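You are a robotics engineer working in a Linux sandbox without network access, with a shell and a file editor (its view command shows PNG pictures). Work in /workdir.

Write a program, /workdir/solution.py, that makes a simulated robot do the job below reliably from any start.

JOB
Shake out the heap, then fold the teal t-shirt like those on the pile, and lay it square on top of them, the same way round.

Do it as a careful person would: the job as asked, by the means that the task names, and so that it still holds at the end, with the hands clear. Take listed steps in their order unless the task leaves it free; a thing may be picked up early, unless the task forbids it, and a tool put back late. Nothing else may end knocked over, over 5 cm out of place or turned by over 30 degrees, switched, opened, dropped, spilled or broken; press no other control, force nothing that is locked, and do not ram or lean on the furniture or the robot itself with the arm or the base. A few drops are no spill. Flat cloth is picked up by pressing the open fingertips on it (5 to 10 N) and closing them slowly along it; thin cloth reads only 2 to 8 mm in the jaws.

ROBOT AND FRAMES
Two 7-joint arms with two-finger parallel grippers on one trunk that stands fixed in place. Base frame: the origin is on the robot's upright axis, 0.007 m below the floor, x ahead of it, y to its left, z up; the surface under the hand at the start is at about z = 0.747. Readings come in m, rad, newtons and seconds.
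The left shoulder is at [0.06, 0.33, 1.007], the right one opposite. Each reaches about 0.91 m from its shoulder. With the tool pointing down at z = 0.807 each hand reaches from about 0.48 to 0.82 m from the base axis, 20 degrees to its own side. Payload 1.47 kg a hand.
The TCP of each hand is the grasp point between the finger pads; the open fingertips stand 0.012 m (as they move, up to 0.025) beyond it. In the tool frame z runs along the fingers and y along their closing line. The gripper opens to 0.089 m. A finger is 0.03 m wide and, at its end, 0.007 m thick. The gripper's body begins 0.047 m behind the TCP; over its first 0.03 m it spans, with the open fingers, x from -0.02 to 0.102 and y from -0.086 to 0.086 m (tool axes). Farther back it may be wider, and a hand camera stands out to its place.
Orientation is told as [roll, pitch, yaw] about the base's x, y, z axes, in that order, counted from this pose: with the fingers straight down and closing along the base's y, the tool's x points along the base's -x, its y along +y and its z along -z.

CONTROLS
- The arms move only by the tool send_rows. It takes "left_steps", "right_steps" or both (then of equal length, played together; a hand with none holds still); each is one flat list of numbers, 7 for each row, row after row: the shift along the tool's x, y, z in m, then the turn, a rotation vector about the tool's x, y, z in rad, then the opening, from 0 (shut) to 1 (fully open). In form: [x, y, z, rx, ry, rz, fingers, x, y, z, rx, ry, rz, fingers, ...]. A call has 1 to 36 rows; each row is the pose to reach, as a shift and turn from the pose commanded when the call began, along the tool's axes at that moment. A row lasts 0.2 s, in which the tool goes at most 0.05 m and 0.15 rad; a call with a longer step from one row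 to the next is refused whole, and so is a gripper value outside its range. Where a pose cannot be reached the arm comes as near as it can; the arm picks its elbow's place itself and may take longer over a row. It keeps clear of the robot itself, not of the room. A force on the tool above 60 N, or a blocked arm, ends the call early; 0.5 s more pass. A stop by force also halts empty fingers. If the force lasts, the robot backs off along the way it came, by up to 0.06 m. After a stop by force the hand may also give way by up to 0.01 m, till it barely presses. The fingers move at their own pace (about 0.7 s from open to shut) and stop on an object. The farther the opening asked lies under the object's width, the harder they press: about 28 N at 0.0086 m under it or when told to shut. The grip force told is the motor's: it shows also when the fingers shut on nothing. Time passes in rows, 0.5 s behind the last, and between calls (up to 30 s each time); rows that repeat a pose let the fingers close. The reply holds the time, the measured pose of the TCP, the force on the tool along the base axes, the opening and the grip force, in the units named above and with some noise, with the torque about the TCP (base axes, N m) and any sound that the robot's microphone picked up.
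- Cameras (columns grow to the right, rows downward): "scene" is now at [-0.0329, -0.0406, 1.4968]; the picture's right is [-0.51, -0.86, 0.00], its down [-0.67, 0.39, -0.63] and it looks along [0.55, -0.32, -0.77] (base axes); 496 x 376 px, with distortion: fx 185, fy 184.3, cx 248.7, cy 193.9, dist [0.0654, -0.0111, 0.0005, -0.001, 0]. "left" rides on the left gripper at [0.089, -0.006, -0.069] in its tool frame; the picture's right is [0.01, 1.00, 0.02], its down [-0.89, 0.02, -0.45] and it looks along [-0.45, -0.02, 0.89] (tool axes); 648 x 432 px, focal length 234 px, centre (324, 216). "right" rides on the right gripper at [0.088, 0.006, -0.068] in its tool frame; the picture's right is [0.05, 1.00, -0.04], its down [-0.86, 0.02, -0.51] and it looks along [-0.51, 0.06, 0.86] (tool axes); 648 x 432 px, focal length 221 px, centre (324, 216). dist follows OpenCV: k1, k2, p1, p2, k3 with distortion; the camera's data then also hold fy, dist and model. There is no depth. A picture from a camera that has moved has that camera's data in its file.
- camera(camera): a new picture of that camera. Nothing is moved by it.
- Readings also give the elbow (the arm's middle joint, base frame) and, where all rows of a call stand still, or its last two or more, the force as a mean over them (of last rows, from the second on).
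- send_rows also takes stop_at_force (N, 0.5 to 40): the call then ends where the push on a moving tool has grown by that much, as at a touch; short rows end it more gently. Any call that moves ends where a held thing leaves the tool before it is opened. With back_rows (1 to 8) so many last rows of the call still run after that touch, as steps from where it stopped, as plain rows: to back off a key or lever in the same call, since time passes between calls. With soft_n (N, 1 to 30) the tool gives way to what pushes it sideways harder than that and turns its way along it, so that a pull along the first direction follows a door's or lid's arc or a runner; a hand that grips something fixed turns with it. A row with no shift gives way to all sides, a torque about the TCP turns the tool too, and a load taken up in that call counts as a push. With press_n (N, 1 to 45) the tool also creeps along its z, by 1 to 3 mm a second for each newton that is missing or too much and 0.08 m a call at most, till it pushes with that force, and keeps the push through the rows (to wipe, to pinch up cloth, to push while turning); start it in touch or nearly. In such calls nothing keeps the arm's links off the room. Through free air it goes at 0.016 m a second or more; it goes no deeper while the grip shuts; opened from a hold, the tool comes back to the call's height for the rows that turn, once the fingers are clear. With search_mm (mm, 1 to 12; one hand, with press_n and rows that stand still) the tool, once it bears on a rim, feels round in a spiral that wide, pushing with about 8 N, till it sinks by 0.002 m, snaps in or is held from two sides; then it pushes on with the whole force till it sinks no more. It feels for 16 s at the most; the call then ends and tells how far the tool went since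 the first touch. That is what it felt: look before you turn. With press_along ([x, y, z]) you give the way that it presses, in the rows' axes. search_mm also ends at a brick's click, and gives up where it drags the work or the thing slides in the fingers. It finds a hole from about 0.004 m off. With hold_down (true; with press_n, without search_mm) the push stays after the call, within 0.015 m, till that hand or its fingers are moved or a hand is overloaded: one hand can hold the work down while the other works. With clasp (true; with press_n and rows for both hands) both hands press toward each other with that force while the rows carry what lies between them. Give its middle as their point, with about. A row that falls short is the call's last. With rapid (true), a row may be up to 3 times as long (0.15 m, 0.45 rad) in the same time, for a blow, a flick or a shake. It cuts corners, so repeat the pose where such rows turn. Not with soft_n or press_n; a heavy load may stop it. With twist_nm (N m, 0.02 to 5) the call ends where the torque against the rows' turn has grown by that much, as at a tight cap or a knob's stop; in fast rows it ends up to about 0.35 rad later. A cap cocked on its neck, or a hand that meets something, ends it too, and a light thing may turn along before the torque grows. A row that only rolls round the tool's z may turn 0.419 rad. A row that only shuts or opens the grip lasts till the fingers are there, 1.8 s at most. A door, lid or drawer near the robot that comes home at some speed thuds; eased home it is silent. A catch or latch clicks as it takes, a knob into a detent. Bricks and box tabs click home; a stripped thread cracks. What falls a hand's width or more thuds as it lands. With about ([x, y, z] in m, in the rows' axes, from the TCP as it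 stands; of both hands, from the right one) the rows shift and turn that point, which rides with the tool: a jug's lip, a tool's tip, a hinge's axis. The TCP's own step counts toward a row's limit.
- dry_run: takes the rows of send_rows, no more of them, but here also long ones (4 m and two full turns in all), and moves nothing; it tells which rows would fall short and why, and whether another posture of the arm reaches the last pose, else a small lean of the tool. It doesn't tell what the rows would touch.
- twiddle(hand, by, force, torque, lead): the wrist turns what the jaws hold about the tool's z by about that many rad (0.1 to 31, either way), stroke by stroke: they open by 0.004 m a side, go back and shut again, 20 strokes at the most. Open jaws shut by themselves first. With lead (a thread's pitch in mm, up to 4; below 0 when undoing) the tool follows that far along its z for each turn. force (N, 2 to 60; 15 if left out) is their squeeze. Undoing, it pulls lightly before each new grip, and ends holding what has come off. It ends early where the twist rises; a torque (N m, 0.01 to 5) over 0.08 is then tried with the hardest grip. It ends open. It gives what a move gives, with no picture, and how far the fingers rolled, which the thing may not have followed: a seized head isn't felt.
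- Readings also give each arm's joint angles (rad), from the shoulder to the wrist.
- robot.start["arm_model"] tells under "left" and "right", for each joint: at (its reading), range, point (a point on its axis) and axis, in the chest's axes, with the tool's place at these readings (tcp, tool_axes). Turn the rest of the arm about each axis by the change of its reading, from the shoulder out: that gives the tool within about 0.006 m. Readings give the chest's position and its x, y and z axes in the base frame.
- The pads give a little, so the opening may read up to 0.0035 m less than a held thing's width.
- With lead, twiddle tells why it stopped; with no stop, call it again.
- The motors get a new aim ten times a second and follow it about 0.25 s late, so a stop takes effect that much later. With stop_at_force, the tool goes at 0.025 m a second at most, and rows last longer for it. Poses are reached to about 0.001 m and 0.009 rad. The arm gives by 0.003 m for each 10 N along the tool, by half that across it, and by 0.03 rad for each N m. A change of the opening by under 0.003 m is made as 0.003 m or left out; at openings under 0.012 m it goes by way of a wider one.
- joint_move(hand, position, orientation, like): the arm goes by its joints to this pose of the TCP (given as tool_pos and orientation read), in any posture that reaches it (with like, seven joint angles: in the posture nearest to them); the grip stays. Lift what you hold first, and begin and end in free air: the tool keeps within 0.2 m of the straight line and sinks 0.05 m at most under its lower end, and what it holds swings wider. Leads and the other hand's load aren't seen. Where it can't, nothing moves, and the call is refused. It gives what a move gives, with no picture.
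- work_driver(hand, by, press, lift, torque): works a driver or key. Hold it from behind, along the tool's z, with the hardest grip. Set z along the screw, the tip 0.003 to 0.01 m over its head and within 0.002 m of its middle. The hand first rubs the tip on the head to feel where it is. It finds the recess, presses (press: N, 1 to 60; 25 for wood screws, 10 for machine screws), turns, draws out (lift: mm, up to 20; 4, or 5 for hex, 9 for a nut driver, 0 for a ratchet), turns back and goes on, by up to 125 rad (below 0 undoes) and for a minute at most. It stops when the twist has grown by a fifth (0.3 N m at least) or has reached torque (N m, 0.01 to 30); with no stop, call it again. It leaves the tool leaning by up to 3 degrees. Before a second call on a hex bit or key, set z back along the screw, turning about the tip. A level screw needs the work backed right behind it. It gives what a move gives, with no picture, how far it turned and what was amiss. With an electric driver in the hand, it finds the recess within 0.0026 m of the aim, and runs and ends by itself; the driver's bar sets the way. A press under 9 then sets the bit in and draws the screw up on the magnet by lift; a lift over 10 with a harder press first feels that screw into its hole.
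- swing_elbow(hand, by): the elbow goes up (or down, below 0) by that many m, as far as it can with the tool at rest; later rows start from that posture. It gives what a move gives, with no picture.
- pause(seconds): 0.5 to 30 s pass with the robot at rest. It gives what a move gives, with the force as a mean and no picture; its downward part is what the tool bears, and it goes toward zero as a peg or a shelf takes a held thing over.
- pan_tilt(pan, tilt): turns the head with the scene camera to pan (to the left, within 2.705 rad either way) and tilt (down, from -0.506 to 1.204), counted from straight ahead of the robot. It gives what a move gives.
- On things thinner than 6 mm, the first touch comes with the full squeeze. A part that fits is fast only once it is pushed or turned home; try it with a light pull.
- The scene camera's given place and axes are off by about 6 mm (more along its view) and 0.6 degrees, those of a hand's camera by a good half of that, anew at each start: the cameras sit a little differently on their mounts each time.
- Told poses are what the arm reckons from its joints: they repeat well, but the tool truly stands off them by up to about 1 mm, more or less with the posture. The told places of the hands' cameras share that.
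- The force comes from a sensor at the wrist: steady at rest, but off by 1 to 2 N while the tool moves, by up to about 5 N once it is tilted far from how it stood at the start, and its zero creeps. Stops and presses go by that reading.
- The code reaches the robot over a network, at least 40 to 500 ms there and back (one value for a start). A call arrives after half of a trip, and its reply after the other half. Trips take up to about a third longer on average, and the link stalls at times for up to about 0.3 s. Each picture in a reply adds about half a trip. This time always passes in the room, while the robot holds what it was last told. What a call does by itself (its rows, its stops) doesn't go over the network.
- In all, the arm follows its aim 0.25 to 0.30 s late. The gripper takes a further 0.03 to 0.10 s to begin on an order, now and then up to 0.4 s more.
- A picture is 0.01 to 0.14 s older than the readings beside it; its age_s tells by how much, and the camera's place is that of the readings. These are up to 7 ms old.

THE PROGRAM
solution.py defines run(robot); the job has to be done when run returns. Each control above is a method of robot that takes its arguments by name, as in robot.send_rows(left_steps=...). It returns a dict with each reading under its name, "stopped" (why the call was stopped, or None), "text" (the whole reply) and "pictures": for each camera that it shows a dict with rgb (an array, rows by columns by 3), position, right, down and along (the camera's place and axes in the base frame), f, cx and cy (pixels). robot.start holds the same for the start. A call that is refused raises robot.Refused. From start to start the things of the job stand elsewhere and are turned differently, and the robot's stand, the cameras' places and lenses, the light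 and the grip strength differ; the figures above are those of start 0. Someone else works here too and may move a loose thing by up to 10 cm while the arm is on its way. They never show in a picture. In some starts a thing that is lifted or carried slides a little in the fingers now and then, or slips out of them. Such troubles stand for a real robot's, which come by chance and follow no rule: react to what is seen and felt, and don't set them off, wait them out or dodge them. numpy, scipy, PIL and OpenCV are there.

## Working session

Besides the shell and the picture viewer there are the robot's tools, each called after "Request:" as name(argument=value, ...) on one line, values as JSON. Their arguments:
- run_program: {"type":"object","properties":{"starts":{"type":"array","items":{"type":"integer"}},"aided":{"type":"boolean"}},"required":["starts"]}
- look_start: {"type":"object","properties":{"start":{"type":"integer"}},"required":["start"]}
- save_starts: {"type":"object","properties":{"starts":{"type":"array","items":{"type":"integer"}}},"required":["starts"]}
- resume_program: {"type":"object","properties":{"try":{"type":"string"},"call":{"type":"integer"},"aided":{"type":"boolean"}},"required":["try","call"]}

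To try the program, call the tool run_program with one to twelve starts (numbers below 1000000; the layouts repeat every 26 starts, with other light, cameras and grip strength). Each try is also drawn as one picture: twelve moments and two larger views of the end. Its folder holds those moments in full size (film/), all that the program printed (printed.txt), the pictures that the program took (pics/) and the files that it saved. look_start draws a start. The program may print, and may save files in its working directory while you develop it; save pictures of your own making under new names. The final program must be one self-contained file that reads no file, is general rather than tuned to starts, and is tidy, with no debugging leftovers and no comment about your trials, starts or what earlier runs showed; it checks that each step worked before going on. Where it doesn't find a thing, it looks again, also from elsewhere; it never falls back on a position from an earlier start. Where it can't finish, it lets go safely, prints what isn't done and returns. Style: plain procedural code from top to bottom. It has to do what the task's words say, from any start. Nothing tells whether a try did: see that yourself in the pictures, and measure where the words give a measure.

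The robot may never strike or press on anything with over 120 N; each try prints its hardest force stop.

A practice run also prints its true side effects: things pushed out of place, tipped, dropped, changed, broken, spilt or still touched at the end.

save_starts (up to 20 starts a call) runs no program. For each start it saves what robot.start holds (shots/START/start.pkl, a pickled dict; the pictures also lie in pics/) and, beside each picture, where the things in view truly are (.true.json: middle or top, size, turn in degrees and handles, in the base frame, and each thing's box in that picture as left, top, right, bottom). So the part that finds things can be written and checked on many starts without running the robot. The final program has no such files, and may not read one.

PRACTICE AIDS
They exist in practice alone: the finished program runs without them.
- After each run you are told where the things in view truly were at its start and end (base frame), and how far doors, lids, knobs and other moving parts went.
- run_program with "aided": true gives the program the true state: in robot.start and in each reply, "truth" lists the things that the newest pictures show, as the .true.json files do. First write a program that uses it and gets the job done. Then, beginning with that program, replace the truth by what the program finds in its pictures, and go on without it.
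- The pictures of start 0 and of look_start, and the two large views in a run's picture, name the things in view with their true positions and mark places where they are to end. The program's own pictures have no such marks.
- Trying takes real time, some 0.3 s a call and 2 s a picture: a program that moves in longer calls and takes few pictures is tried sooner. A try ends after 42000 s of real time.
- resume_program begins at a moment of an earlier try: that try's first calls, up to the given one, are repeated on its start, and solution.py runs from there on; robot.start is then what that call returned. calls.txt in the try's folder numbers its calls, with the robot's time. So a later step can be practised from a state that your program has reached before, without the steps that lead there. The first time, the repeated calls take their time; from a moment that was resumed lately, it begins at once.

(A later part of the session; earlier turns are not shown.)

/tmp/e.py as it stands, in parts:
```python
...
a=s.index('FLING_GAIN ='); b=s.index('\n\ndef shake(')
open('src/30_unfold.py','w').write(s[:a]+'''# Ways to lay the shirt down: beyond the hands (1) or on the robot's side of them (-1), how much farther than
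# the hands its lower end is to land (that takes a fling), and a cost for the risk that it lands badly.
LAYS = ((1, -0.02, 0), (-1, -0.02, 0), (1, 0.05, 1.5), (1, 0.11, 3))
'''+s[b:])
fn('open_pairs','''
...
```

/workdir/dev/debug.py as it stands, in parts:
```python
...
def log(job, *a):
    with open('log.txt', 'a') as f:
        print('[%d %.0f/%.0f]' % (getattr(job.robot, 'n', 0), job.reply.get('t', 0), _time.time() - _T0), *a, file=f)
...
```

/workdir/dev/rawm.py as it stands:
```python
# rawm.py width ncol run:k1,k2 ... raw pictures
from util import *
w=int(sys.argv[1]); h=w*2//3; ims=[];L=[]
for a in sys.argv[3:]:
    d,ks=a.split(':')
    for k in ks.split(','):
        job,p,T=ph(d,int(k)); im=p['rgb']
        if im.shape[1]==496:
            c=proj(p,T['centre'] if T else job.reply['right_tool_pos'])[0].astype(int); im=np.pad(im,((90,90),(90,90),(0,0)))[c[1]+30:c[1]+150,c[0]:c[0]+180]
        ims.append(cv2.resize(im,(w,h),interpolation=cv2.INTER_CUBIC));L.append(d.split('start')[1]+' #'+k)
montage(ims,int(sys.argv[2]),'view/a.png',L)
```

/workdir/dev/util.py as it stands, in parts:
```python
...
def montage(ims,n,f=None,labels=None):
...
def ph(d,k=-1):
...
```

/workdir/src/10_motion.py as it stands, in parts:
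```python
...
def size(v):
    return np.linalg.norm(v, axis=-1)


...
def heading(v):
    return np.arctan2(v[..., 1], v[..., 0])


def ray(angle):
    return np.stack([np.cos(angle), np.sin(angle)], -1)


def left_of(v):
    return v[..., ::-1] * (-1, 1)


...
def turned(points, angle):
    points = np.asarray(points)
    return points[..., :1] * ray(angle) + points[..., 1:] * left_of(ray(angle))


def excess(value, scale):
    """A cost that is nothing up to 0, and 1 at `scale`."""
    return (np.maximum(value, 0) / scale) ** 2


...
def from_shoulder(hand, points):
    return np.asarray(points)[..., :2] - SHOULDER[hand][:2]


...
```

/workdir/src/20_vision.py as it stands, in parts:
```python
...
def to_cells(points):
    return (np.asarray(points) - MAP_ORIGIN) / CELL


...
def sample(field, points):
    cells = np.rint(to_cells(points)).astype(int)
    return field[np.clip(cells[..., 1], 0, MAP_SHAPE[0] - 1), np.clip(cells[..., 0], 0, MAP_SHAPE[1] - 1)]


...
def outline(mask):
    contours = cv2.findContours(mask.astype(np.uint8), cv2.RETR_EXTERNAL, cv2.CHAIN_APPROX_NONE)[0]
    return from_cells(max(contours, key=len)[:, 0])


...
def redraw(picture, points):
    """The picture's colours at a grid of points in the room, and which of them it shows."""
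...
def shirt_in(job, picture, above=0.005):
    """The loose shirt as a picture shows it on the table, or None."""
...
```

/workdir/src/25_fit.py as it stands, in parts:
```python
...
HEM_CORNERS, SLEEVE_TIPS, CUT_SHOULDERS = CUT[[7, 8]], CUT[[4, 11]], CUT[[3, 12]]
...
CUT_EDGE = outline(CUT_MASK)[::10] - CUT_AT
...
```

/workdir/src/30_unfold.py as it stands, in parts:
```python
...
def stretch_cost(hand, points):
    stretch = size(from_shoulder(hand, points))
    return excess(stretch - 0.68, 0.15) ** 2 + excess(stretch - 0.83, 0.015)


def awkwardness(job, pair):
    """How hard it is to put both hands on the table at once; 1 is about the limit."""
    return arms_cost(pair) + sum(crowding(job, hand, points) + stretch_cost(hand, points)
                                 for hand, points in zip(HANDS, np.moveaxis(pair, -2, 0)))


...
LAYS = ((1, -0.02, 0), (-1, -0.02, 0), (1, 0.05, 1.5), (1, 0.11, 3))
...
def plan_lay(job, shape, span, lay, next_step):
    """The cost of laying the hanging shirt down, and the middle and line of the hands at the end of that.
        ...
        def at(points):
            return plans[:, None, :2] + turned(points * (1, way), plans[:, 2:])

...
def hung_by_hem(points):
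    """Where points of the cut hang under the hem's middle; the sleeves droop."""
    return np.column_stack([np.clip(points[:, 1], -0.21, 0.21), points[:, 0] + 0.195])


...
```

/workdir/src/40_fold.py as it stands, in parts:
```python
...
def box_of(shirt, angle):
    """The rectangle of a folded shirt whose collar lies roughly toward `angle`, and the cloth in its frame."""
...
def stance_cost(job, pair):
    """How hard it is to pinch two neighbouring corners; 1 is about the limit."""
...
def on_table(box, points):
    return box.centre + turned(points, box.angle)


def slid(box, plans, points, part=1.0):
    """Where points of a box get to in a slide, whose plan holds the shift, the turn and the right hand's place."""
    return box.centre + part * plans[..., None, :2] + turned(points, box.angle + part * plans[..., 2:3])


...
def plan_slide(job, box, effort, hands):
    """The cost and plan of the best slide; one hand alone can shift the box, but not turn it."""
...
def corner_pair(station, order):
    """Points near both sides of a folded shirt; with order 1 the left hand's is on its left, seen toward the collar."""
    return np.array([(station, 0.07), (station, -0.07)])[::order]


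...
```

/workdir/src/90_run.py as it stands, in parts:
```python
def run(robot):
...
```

View /workdir/view/a.png

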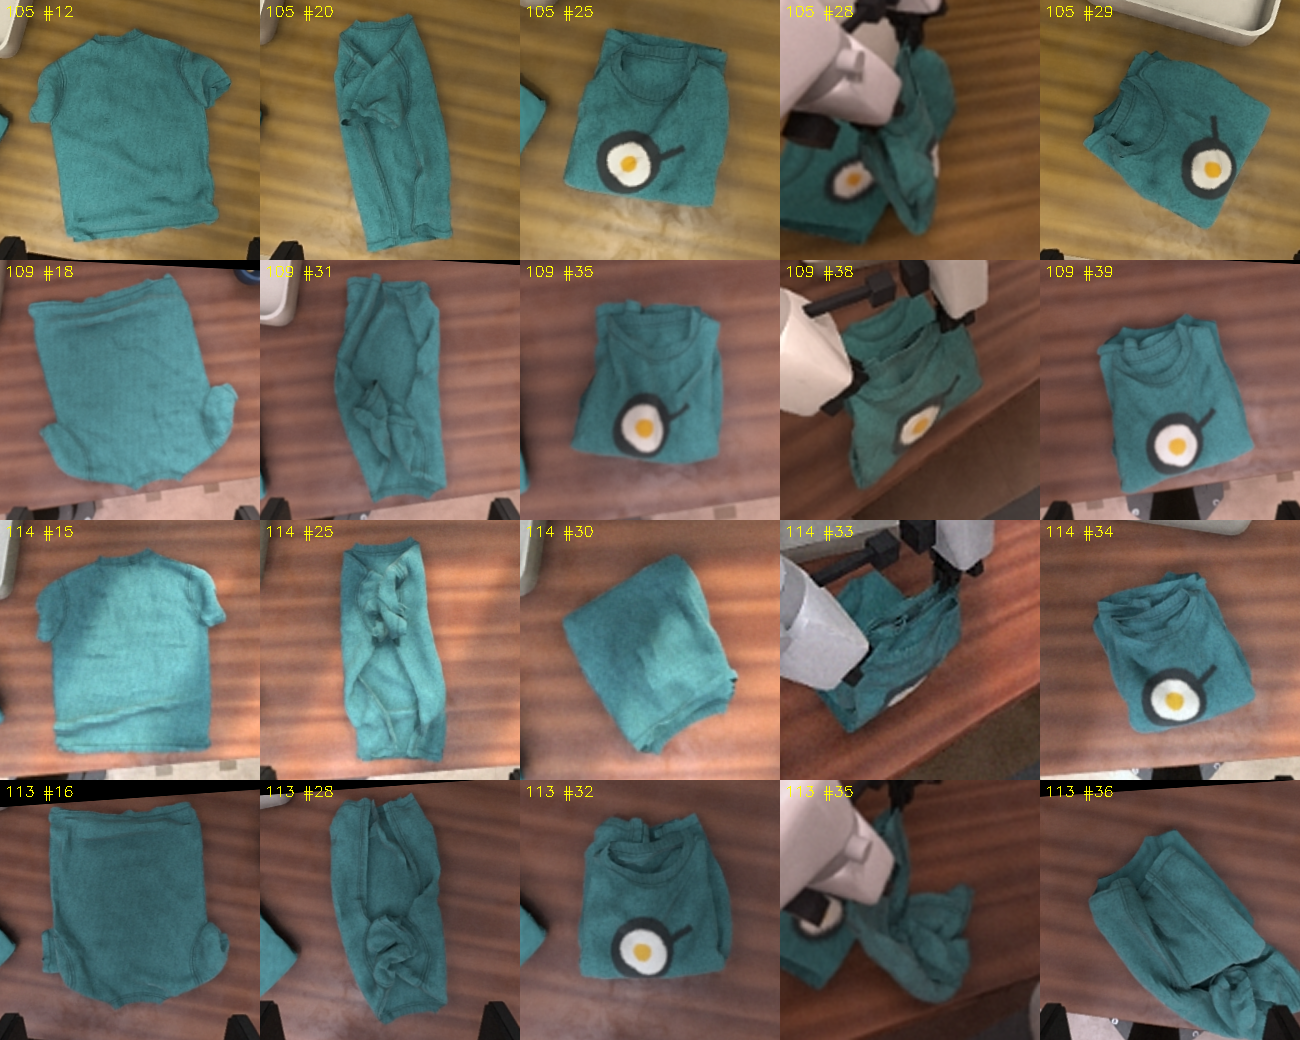

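```bash
cd /workdir && cat > dev/ends.py <<'E'
# ends.py run... : pile frame view of the final picture with the pile's outline and truth marks (collar up)
from t_fit import *
N=int(os.environ.get('N',400)); H=0.17
def view(p,c,a,z):
    g=np.linspace(H,-H,N); X,Y=np.meshgrid(g,g,indexing='ij')
    P=c+turned(np.dstack([X,Y]),a)
    return np.ascontiguousarray(redraw(p,np.dstack([P,X*0+z]))[0].clip(0,255).astype('u1'))
def px(q,c,a): return np.rint((H-turned(np.array(q)[...,:2]-c,-a))[...,::-1]/(2*H)*N).astype('i4')
ims=[];L=[]
for d in sys.argv[1:]:
    ks=[];k=0
    for l in open(f'runs/{d}/log.txt'):
        if ' photo ' in l: k=int(l.split(' photo ')[1].split()[0])
        if 'NEAT?' in l: ks=[k]
    for kk in ([5] if os.environ.get('PILE') else [])+ks+[k]:
        job,p,T=ph(d,kk); job=ph(d)[0]; c,a,z=job.pile.centre,job.pile.angle,0.06 if kk>5 else .036
        if [kk]==ks and kk!=k:
            b=box_of(shirt_in(job,p,0.014),heading(np.array(T['neck'])-T['centre'])); c,a,z=b.centre,b.angle,0.018
        im=view(p,c,a,job.table+z)
        cv2.polylines(im,[px(outline(job.pile.mask),job.pile.centre,job.pile.angle)],True,(255,255,0),1)
        if T and kk>5:
            for q in T['corners']: cv2.circle(im,tuple(map(int,px(q,c,a))),3,(255,0,0),1)
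            cv2.circle(im,tuple(map(int,px(T['neck'],c,a))),3,(255,255,255),1)
        ims.append(im);L.append(d.split('start')[1]+' #%d'%kk)
montage(ims,int(os.environ.get('C',4)),'view/a.png',L)
E
PILE=1 C=3 N=380 python3 dev/ends.py 029_start105 029_start109 029_start114; ls runs/029_start105 | grep -v -E '^(ph|m0)'; ls runs/029_start105/film
```

```text
calls.txt
film
film.png
log.txt
pics
printed.txt
solution.py
00_0s.png
01_21s.png
02_51s.png
03_73s.png
04_99s.png
05_132s.png
06_152s.png
07_187s.png
08_225s.png
09_267s.png
10_333s.png
11_362s.png
```

View /workdir/view/a.png

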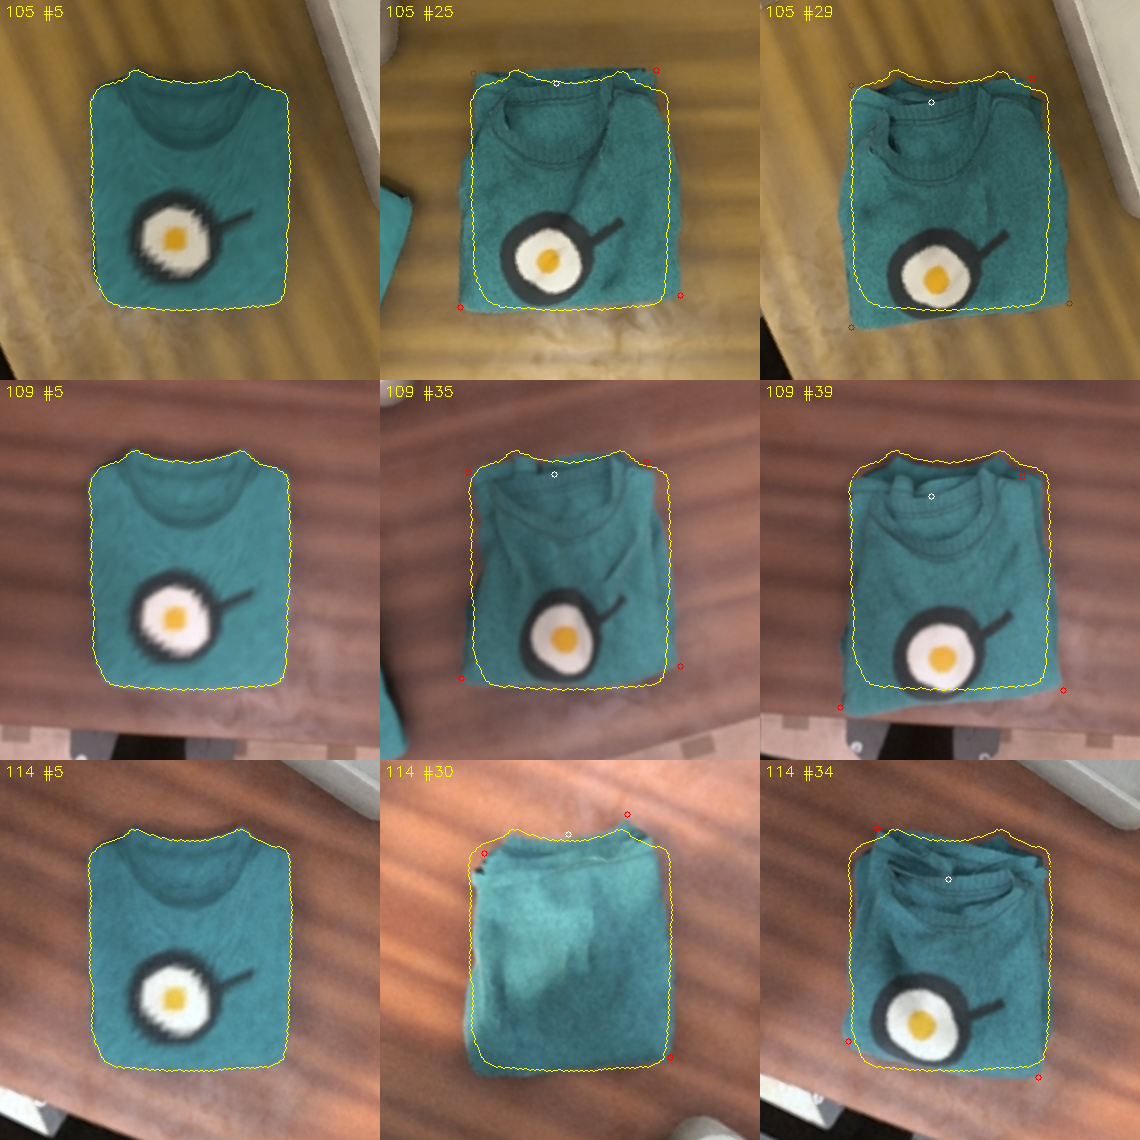

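```bash
cd /workdir && cat > dev/t_gap.py <<'E'
import sys,glob,re
for d in sorted(glob.glob('/workdir/runs/%s*'%sys.argv[1])):
    out=[];g=''
    for l in open(d+'/log.txt'):
        if ' mv ' in l:
            g='/'.join(re.findall(r' g([\d.]+):',l))
            if "press_n': 7" in l: g0=g
        if 'UP? left' in l: out.append(g0+'>'+g)
        if 'HALVE' in l: out.append('H'+l.split()[3])
    if out: print(d[-3:],'  '.join(out))
E
python3 dev/t_gap.py 028; python3 dev/t_gap.py 029; grep -n -A40 'HALVE' runs/029_start113/log.txt | cut -c1-210 | sed -E 's/([0-9]\.[0-9]{3})[0-9]+/\1/g' | grep -v -E 'MOVED|photo' | head -40
```

```text
t78 7.1/3.6>6.3/3.6  H1
t79 2.4/4.8>2.4/4.5  3.3/6.9>3.3/6.3
t80 2.3/3.6>2.3/3.6  H1
t81 6.9/8.0>3.9/3.9  H1
t84 2.3/7.6>2.3/3.9  H1
t86 2.3/4.2>2.3/3.4  H1
t87 3.2/6.1>3.2/6.1  H-1  8.0/3.6>7.6/3.6
t88 5.7/7.6>3.2/6.7  H-1  8.4/5.7>8.1/5.1
t89 3.2/4.9>3.2/2.9  H-1
104 6.8/4.2>2.3/3.4  H1  3.4/4.9>3.4/4.6
105 2.9/6.8>2.9/2.4  H1  4.8/7.3>4.4/5.9
106 2.5/2.5>2.5/2.5  H1  5.9/5.3>5.6/4.8
108 2.3/4.3>2.3/4.3  H1  3.5/3.1>3.5/2.7
109 3.5/8.1>3.5/4.3  H1  7.2/7.2>6.4/4.9
111 2.5/5.9>2.5/3.1  H1  4.7/5.3>4.3/4.7
113 2.2/7.2>2.2/3.2  H1  4.3/2.9>3.2/2.2
114 6.9/6.3>6.3/4.0  H-1  6.3/4.0>5.3/3.6
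115 5.9/7.3>2.9/6.8  H-1  5.5/6.8>5.5/5.3
177:[125 339/4439] HALVE 1 -1 0.05 [ 0.263 -0.315  0.288 -0.451] [ 0.595 -0.26   0.609 -0.397]
178-[126 345/4541]  mv l [ 0.594 -0.259  0.778 -1.47   0.123 -0.421] F[-0.5, -0.2, 1.2] g2.2:15 r [ 0.609 -0.395  0.777 -1.48  -0.01   0.115] F[-0.1, -0.2, 2.9] g3.6:25  
179-[127 348/4596]  mv l [ 0.662 -0.25   0.848 -1.477  0.276 -0.574] F[-0.4, 0.5, -0.3] g29.9:0 r [ 0.677 -0.386  0.846 -1.478 -0.011  0.115] F[0.0, 0.0, 0.5] g29.9:0  
180-[128 352/4600]  mv l [ 0.398  0.249  1.12  -0.227  0.004 -0.003] F[0.1, -0.8, 0.1] g88.9:0  
181-[129 356/4604]  mv r [ 0.486 -0.336  1.09  -0.     0.384 -0.004] F[-0.3, -0.3, 0.3] g87.1:0  
184-[130 356/4605] AIM 2.553 0.027 [ 0.564 -0.338] 0.093 0.214 0.199 [-0.112  0.022 -0.008  0.023 -0.065] [0.141 0.009 0.02 ]
185-[131 362/4631]  mv l [ 0.534 -0.278  0.775 -1.131  0.133 -0.288] F[-0.7, -0.2, 1.6] g50.0:0 r [ 0.592 -0.398  0.773 -1.132 -0.049  0.102] F[-0.1, -0.1, 1.0] g49.7:0  
186-[132 364/4732]  mv l [ 0.427 -0.259  0.769 -1.137  0.135 -0.28 ] F[2.0, -0.7, 6.7] g51.1:1 r [ 0.479 -0.377  0.771 -1.14  -0.043  0.101] F[0.8, -0.2, 1.7] g49.7:0 {'press_n': 4} 
187-[133 366/4767]  mv l [ 0.425 -0.258  0.892 -1.137  0.129 -0.274] F[-0.7, 0.0, 0.1] g49.7:0 r [ 0.479 -0.377  0.896 -1.14  -0.045  0.103] F[-0.2, -0.3, 0.1] g49.7:0  
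188-[134 370/4771]  mv l [ 0.401  0.251  1.119 -0.235  0.001 -0.002] F[-0.2, -0.7, -0.1] g88.9:0  
189-[135 373/4774]  mv r [ 0.391 -0.318  1.09   0.002  0.386  0.003] F[0.0, -0.2, -0.1] g88.9:0  
192-[136 373/4775] AIM 0.041 0.004 [ 0.456 -0.317] 0.054 0.213 0.200 [-0.015  0.004  0.149 -0.067 -0.065] [0.023 0.008 0.002]
193-[136 373/4775] NEAT? [0.744 1.113 0.147 0.86 ] 0.213 0.200
194-[137 379/4796]  mv l [ 0.548 -0.242  0.775 -1.489 -0.124 -0.367] F[-0.3, -0.2, 0.1] g50.0:0 r [ 0.557 -0.374  0.772 -1.491 -0.16   0.1  ] F[0.1, -0.3, 0.5] g49.7:0  
195-[138 382/4876]  mv l [ 0.524 -0.247  0.767 -1.485 -0.108 -0.375] F[2.1, -0.1, 6.9] g4.3:17 r [ 0.535 -0.375  0.765 -1.489 -0.155  0.1  ] F[2.1, 0.0, 6.2] g2.9:9 {'press_n': 7} 
196-[139 384/4929]  mv l [ 0.446 -0.246  0.828 -1.494  0.013 -0.311] F[-0.9, -0.4, 0.1] g3.2:27 r [ 0.457 -0.379  0.83  -1.492 -0.018  0.113] F[-0.1, -0.2, 0.3] g2.2:7  
198-[140 384/4932] UP? left 0.0 1.0
200-[141 384/4937] UP? right 0.0 1.0
201-[142 388/5036]  mv l [ 0.263 -0.099  1.036 -0.811  0.219 -0.228] F[-0.5, -0.2, -0.2] g3.2:27 r [ 0.355 -0.195  1.034 -0.812 -0.072  0.086] F[0.2, -0.1, 0.6] g2.2:6  
203-[144 392/5150]  mv l [ 0.424  0.047  0.816 -0.809  0.221 -0.229] F[-1.0, -0.7, 0.6] g3.2:27 r [ 0.514 -0.049  0.812 -0.804 -0.079  0.076] F[-0.1, -0.5, 0.6] g2.2:7  
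204-[145 395/5201]  mv l [ 0.475  0.094  0.885 -0.809  0.221 -0.229] F[0.1, -0.2, -0.1] g29.9:0 r [ 0.566 -0.004  0.882 -0.806 -0.084  0.082] F[0.2, -0.4, 0.2] g29.9:0  
205-[146 398/5203]  mv l [ 0.401  0.249  1.121 -0.229 -0.004  0.005] F[-0.3, -0.6, -0.1] g88.9:0  
206-[147 402/5206]  mv r [ 0.363 -0.048  1.04  -0.002  0.386 -0.001] F[0.0, -0.1, 0.2] g86.8:0  
207-[148 402/5207]  mv r [ 0.364 -0.048  1.04  -0.001  0.386  0.001] F[-0.2, 0.1, 0.1] g86.8:0 {'joint': 1} 
209-[150 406/5210]  mv r [ 0.42  -0.501  1.15  -0.439  0.002 -0.001] F[-0.2, -0.2, 0.2] g86.8:0  
```

```bash
cd /workdir && python3 dev/rawm.py 330 4 029_start113:29,30,33,34 029_start105:21,22,26,27 029_start106:29,30 029_start104:35,36 029_start109:36,37 029_start115:35,36
```

```text
(no output)
```

View /workdir/view/a.png

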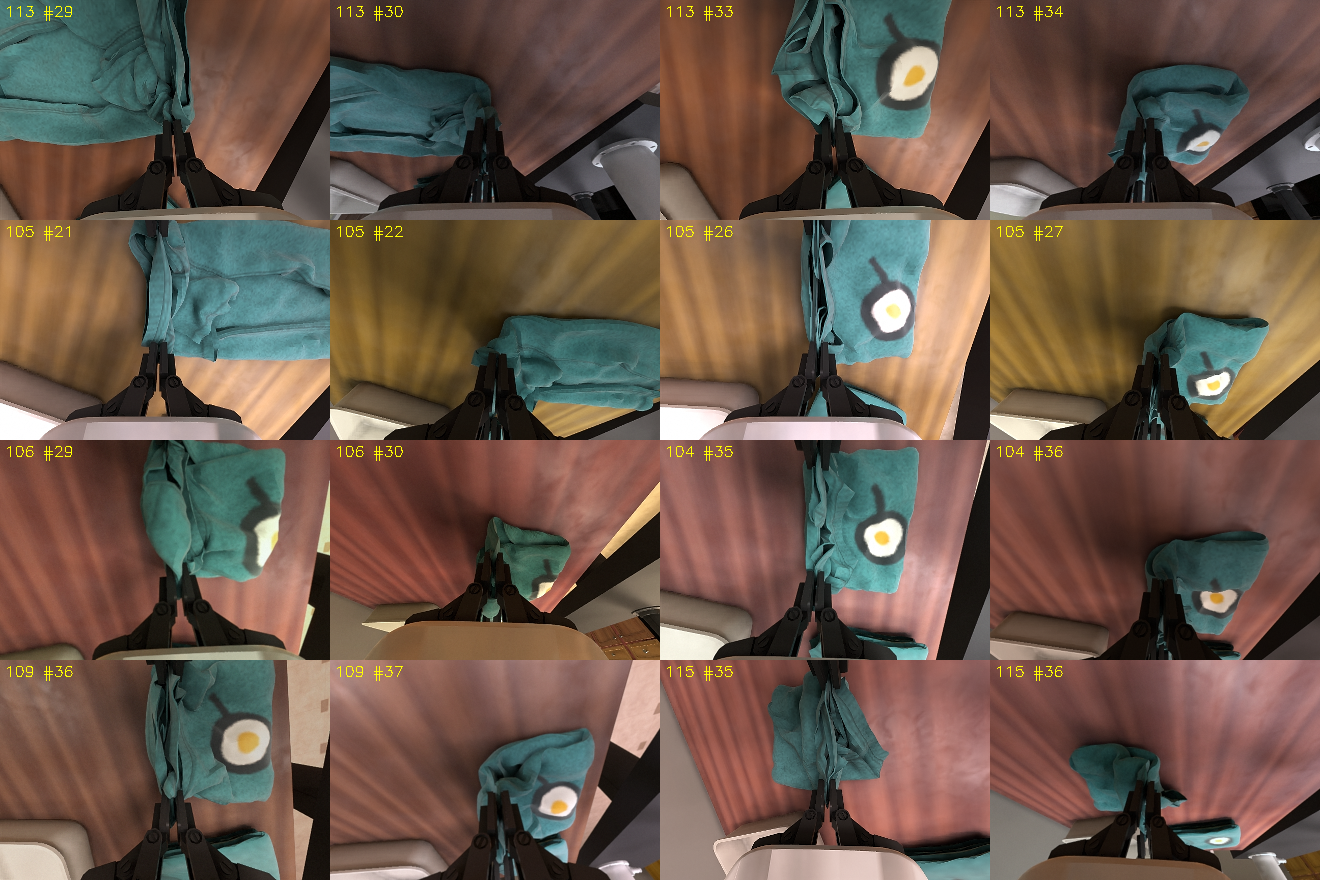

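```bash
cd /workdir && C=4 N=320 python3 dev/ends.py 028_start87 028_start88 029_start115 029_start104
```

```text
(no output)
```

View /workdir/view/a.png

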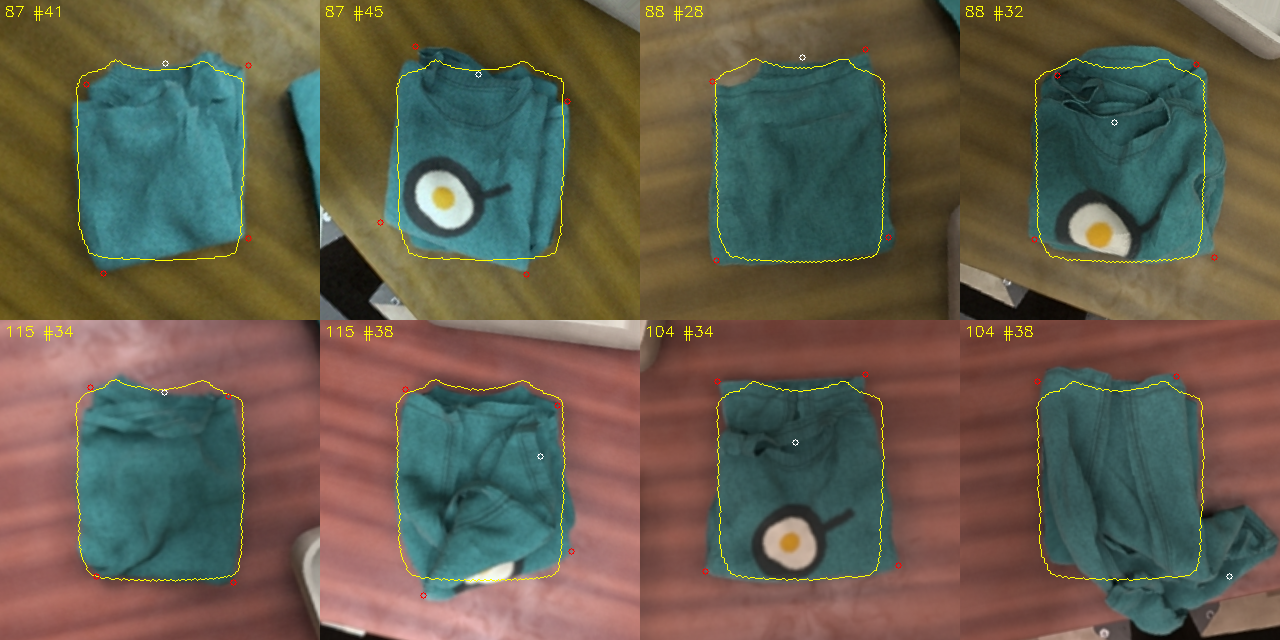

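```bash
cd /workdir && cp -r src old/src_029 && cat > dev/t_flow.py <<'E'
from t_fit import *
from multiprocessing import Pool
def rect(b): return on_table(b,np.array([(1,1),(1,-1),(-1,-1),(-1,1),(1,1),(1.15,0),(1,-1)])*(b.length/2,b.width/2))
def bring(job,box,effort):
    out=[]
    for _ in range(5):
        plan=min((plan_slide(job,box,effort,h) for h in (1,2)),key=lambda s:s[0])[1]
        now,then=(effort(lambda p:slid(box,plan,p,part)) for part in (0,1))
        if now<1.2*then+0.7: break
        out.append('%.0f:%s%.2f/%.1f'%(now,'B' if plan[3:].any() else 'r',size(plan[:2]),plan[2]))
        box=SimpleNamespace(centre=box.centre+plan[:2],angle=box.angle+plan[2],length=box.length,width=box.width)
    return box,' '.join(out)+' =%.1f'%now
def one(d):
    job,p,T=ph(d,7); txt=[]; im=np.dstack([job.free*90+(job.top&~job.free)*160]*3).astype('u1'); im[job.pile.mask]=(0,160,160)
    def side_folds(at):
        stretch = size(from_shoulder("right", at(hung_by_hem(np.vstack([HEM_CORNERS, SLEEVE_TIPS])))))
        return (excess(stretch - 0.72, 0.08) + excess(0.28 - stretch, 0.06)).sum(1)
    ways=[(1,o,pl) for o in (1,-1) for pl in (0,.05,.1,.15)]
    def effort(at, end, order, pull):
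        taken, pulled, crease, landed = (at(corner_pair(end * station, order)) for station in (0.19, 0.16 + pull, pull, pull - 0.185))
        tight = (excess(0.04 - sample(job.room, crease), 0.015) + excess(0.05 - sample(job.gangway, pulled), 0.02)
                 + excess(0.22 - size(from_shoulder("right", pulled)), 0.025)).sum(-1)
        return (stance_cost(job, taken) + stretch_cost("left", pulled[..., 0, :]) + awkwardness(job, landed) + tight + 2 * pull)
    for way,col in ((1,(255,80,80)),(-1,(80,255,80))):
        c,end,line,_,gain=min([plan_lay(job,hung_by_hem(CUT_EDGE[::2]),0.27,l,side_folds) for l in LAYS if l[0]==way],key=lambda p:p[0])
        out=way*left_of(ray(line)); box=SimpleNamespace(centre=end+out*0.195,angle=heading(out),length=0.425,width=0.177)
        b2,s=bring(job,box,lambda at:np.min([effort(at,*w) for w in ways],axis=0))
        w=min(ways,key=lambda w:effort(lambda p:on_table(b2,p),*w))
        txt.append('%+d lay %.1f g%.2f  %s pull %.2f'%(way,c,gain,s,w[2]))
        for b,t in ((box,1),(b2,3)): cv2.polylines(im,[to_cells(rect(b)).astype('i4')],False,col,t)
    return d[-3:]+' '+' | '.join('%-62s'%t for t in txt),cv2.resize(np.ascontiguousarray(im[180:750,20:450].transpose(1,0,2)[::-1,::-1]),None,fx=.5,fy=.5,interpolation=cv2.INTER_AREA)
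if __name__=='__main__':
    ds=['029_start%d'%s for s in range(104,116)]
    R=Pool(4).map(one,ds)
    for r in R: print(r[0])
    montage([r[1] for r in R],4,'view/a.png',[d[-3:] for d in ds])
E
time python3 dev/t_flow.py; nproc
```

```text
104 +1 lay 0.1 g-0.02  25:B0.04/0.2 =0.8 pull 0.00                 | -1 lay 0.4 g-0.02  4:B0.11/0.1 =0.2 pull 0.05                 
105 +1 lay 0.1 g-0.02  2:B0.06/0.1 =0.2 pull 0.05                  | -1 lay 0.2 g-0.02   =0.5 pull 0.00                            
106 +1 lay 0.1 g-0.02  2:B0.03/0.1 =0.1 pull 0.00                  | -1 lay 0.2 g-0.02   =0.4 pull 0.05                            
107 +1 lay 1.2 g-0.02  94:r0.10/0.0 =2.1 pull 0.05                 | -1 lay 2.5 g-0.02  2:r0.09/0.0 =0.4 pull 0.15                 
108 +1 lay 2.4 g0.05  194:r0.07/0.0 42:B0.04/0.2 =3.2 pull 0.05    | -1 lay 5.4 g-0.02  6:r0.09/0.0 =0.9 pull 0.15                 
109 +1 lay 0.3 g-0.02  80:r0.09/0.0 =3.3 pull 0.05                 | -1 lay 2.4 g-0.02  3:r0.08/0.0 =0.5 pull 0.10                 
110 +1 lay 0.2 g-0.02  55:B0.04/0.2 =1.1 pull 0.00                 | -1 lay 0.4 g-0.02   =1.0 pull 0.05                            
111 +1 lay 0.6 g-0.02  56:B0.07/0.3 =1.0 pull 0.05                 | -1 lay 1.5 g-0.02  5:B0.07/-0.2 =1.7 pull 0.10                
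112 +1 lay 0.3 g-0.02  34:B0.11/-0.0 =0.2 pull 0.00                | -1 lay 0.6 g-0.02   =0.8 pull 0.05                            
113 +1 lay 0.2 g-0.02  57:B0.10/0.2 =0.3 pull 0.05                 | -1 lay 0.4 g-0.02  4:B0.08/0.1 =0.4 pull 0.05                 
114 +1 lay 0.2 g-0.02  49:B0.04/0.2 =1.6 pull 0.00                 | -1 lay 0.9 g-0.02  4:r0.10/0.0 =0.3 pull 0.05                 
115 +1 lay 1.3 g-0.02  62:B0.04/0.2 =2.4 pull 0.05                 | -1 lay 2.6 g-0.02  7:B0.10/-0.1 =1.4 pull 0.10                
2
real	0m24.564s
user	0m47.622s
sys	0m0.413s
```

View /workdir/view/a.png

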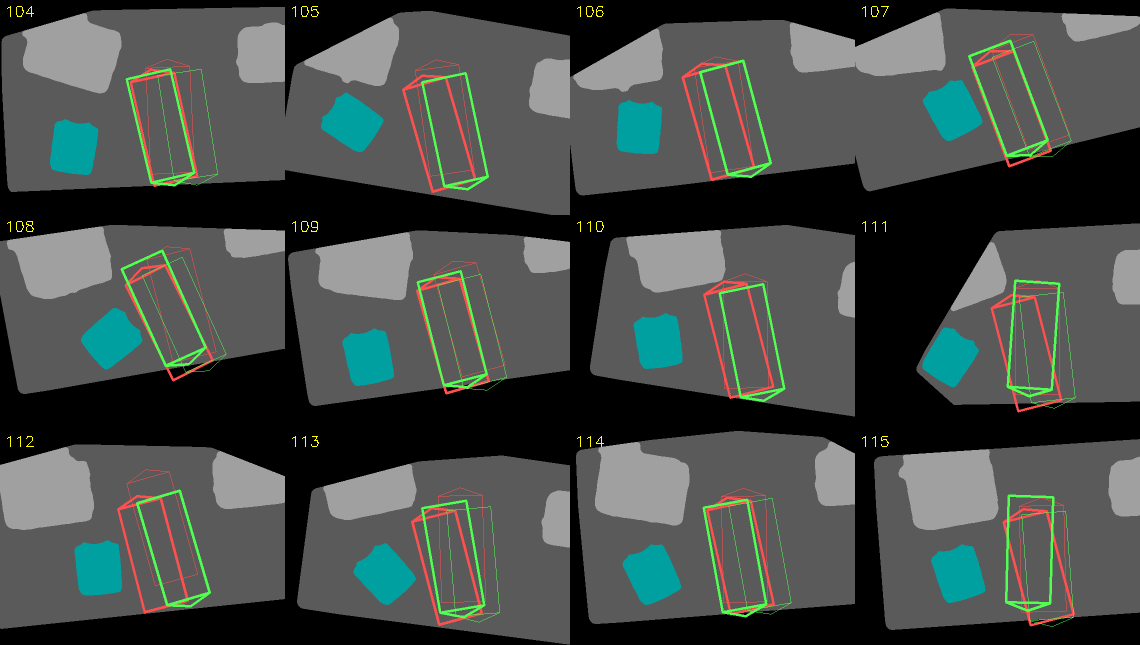

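```bash
cd /workdir && cat > dev/t_moved.py <<'E'
from util import *
from multiprocessing import Pool
def one(d):
    fs=sorted(glob.glob(d+'/ph*.pkl')); last={}; out=[]
    for f in fs[:6]+fs[6:-1:5]+fs[-1:]:
        P=pickle.load(gzip.open(f)); k=int(f[-7:-4])
        T=sorted([t for t in P['truth'] if 'folded' in t['name']],key=lambda t:-t['top_z'])[:1]+[t for t in P['truth'] if t['name']=='teal t-shirt' and t['lies_open']<0.23 and k<=(6 if '029' in d else 4)]
        for t in T:
            c=np.array(t['centre'][:2])
            if t['name'] in last and np.linalg.norm(c-last[t['name']])>0.006: out.append('%s#%d %s'%(t['name'][:6],k,c-last[t['name']]))
            last[t['name']]=c
    return d[5:]+' '+'; '.join(out) if out else ''
if __name__=='__main__':
    print('\n'.join(r for r in Pool(2).map(one,sorted(glob.glob('runs/02[5-9]*'))) if r))
E
time python3 dev/t_moved.py
```

```text
028_start82 folded#27 [-0.114 -0.142]
real	0m2.725s
user	0m2.964s
sys	0m0.390s
```

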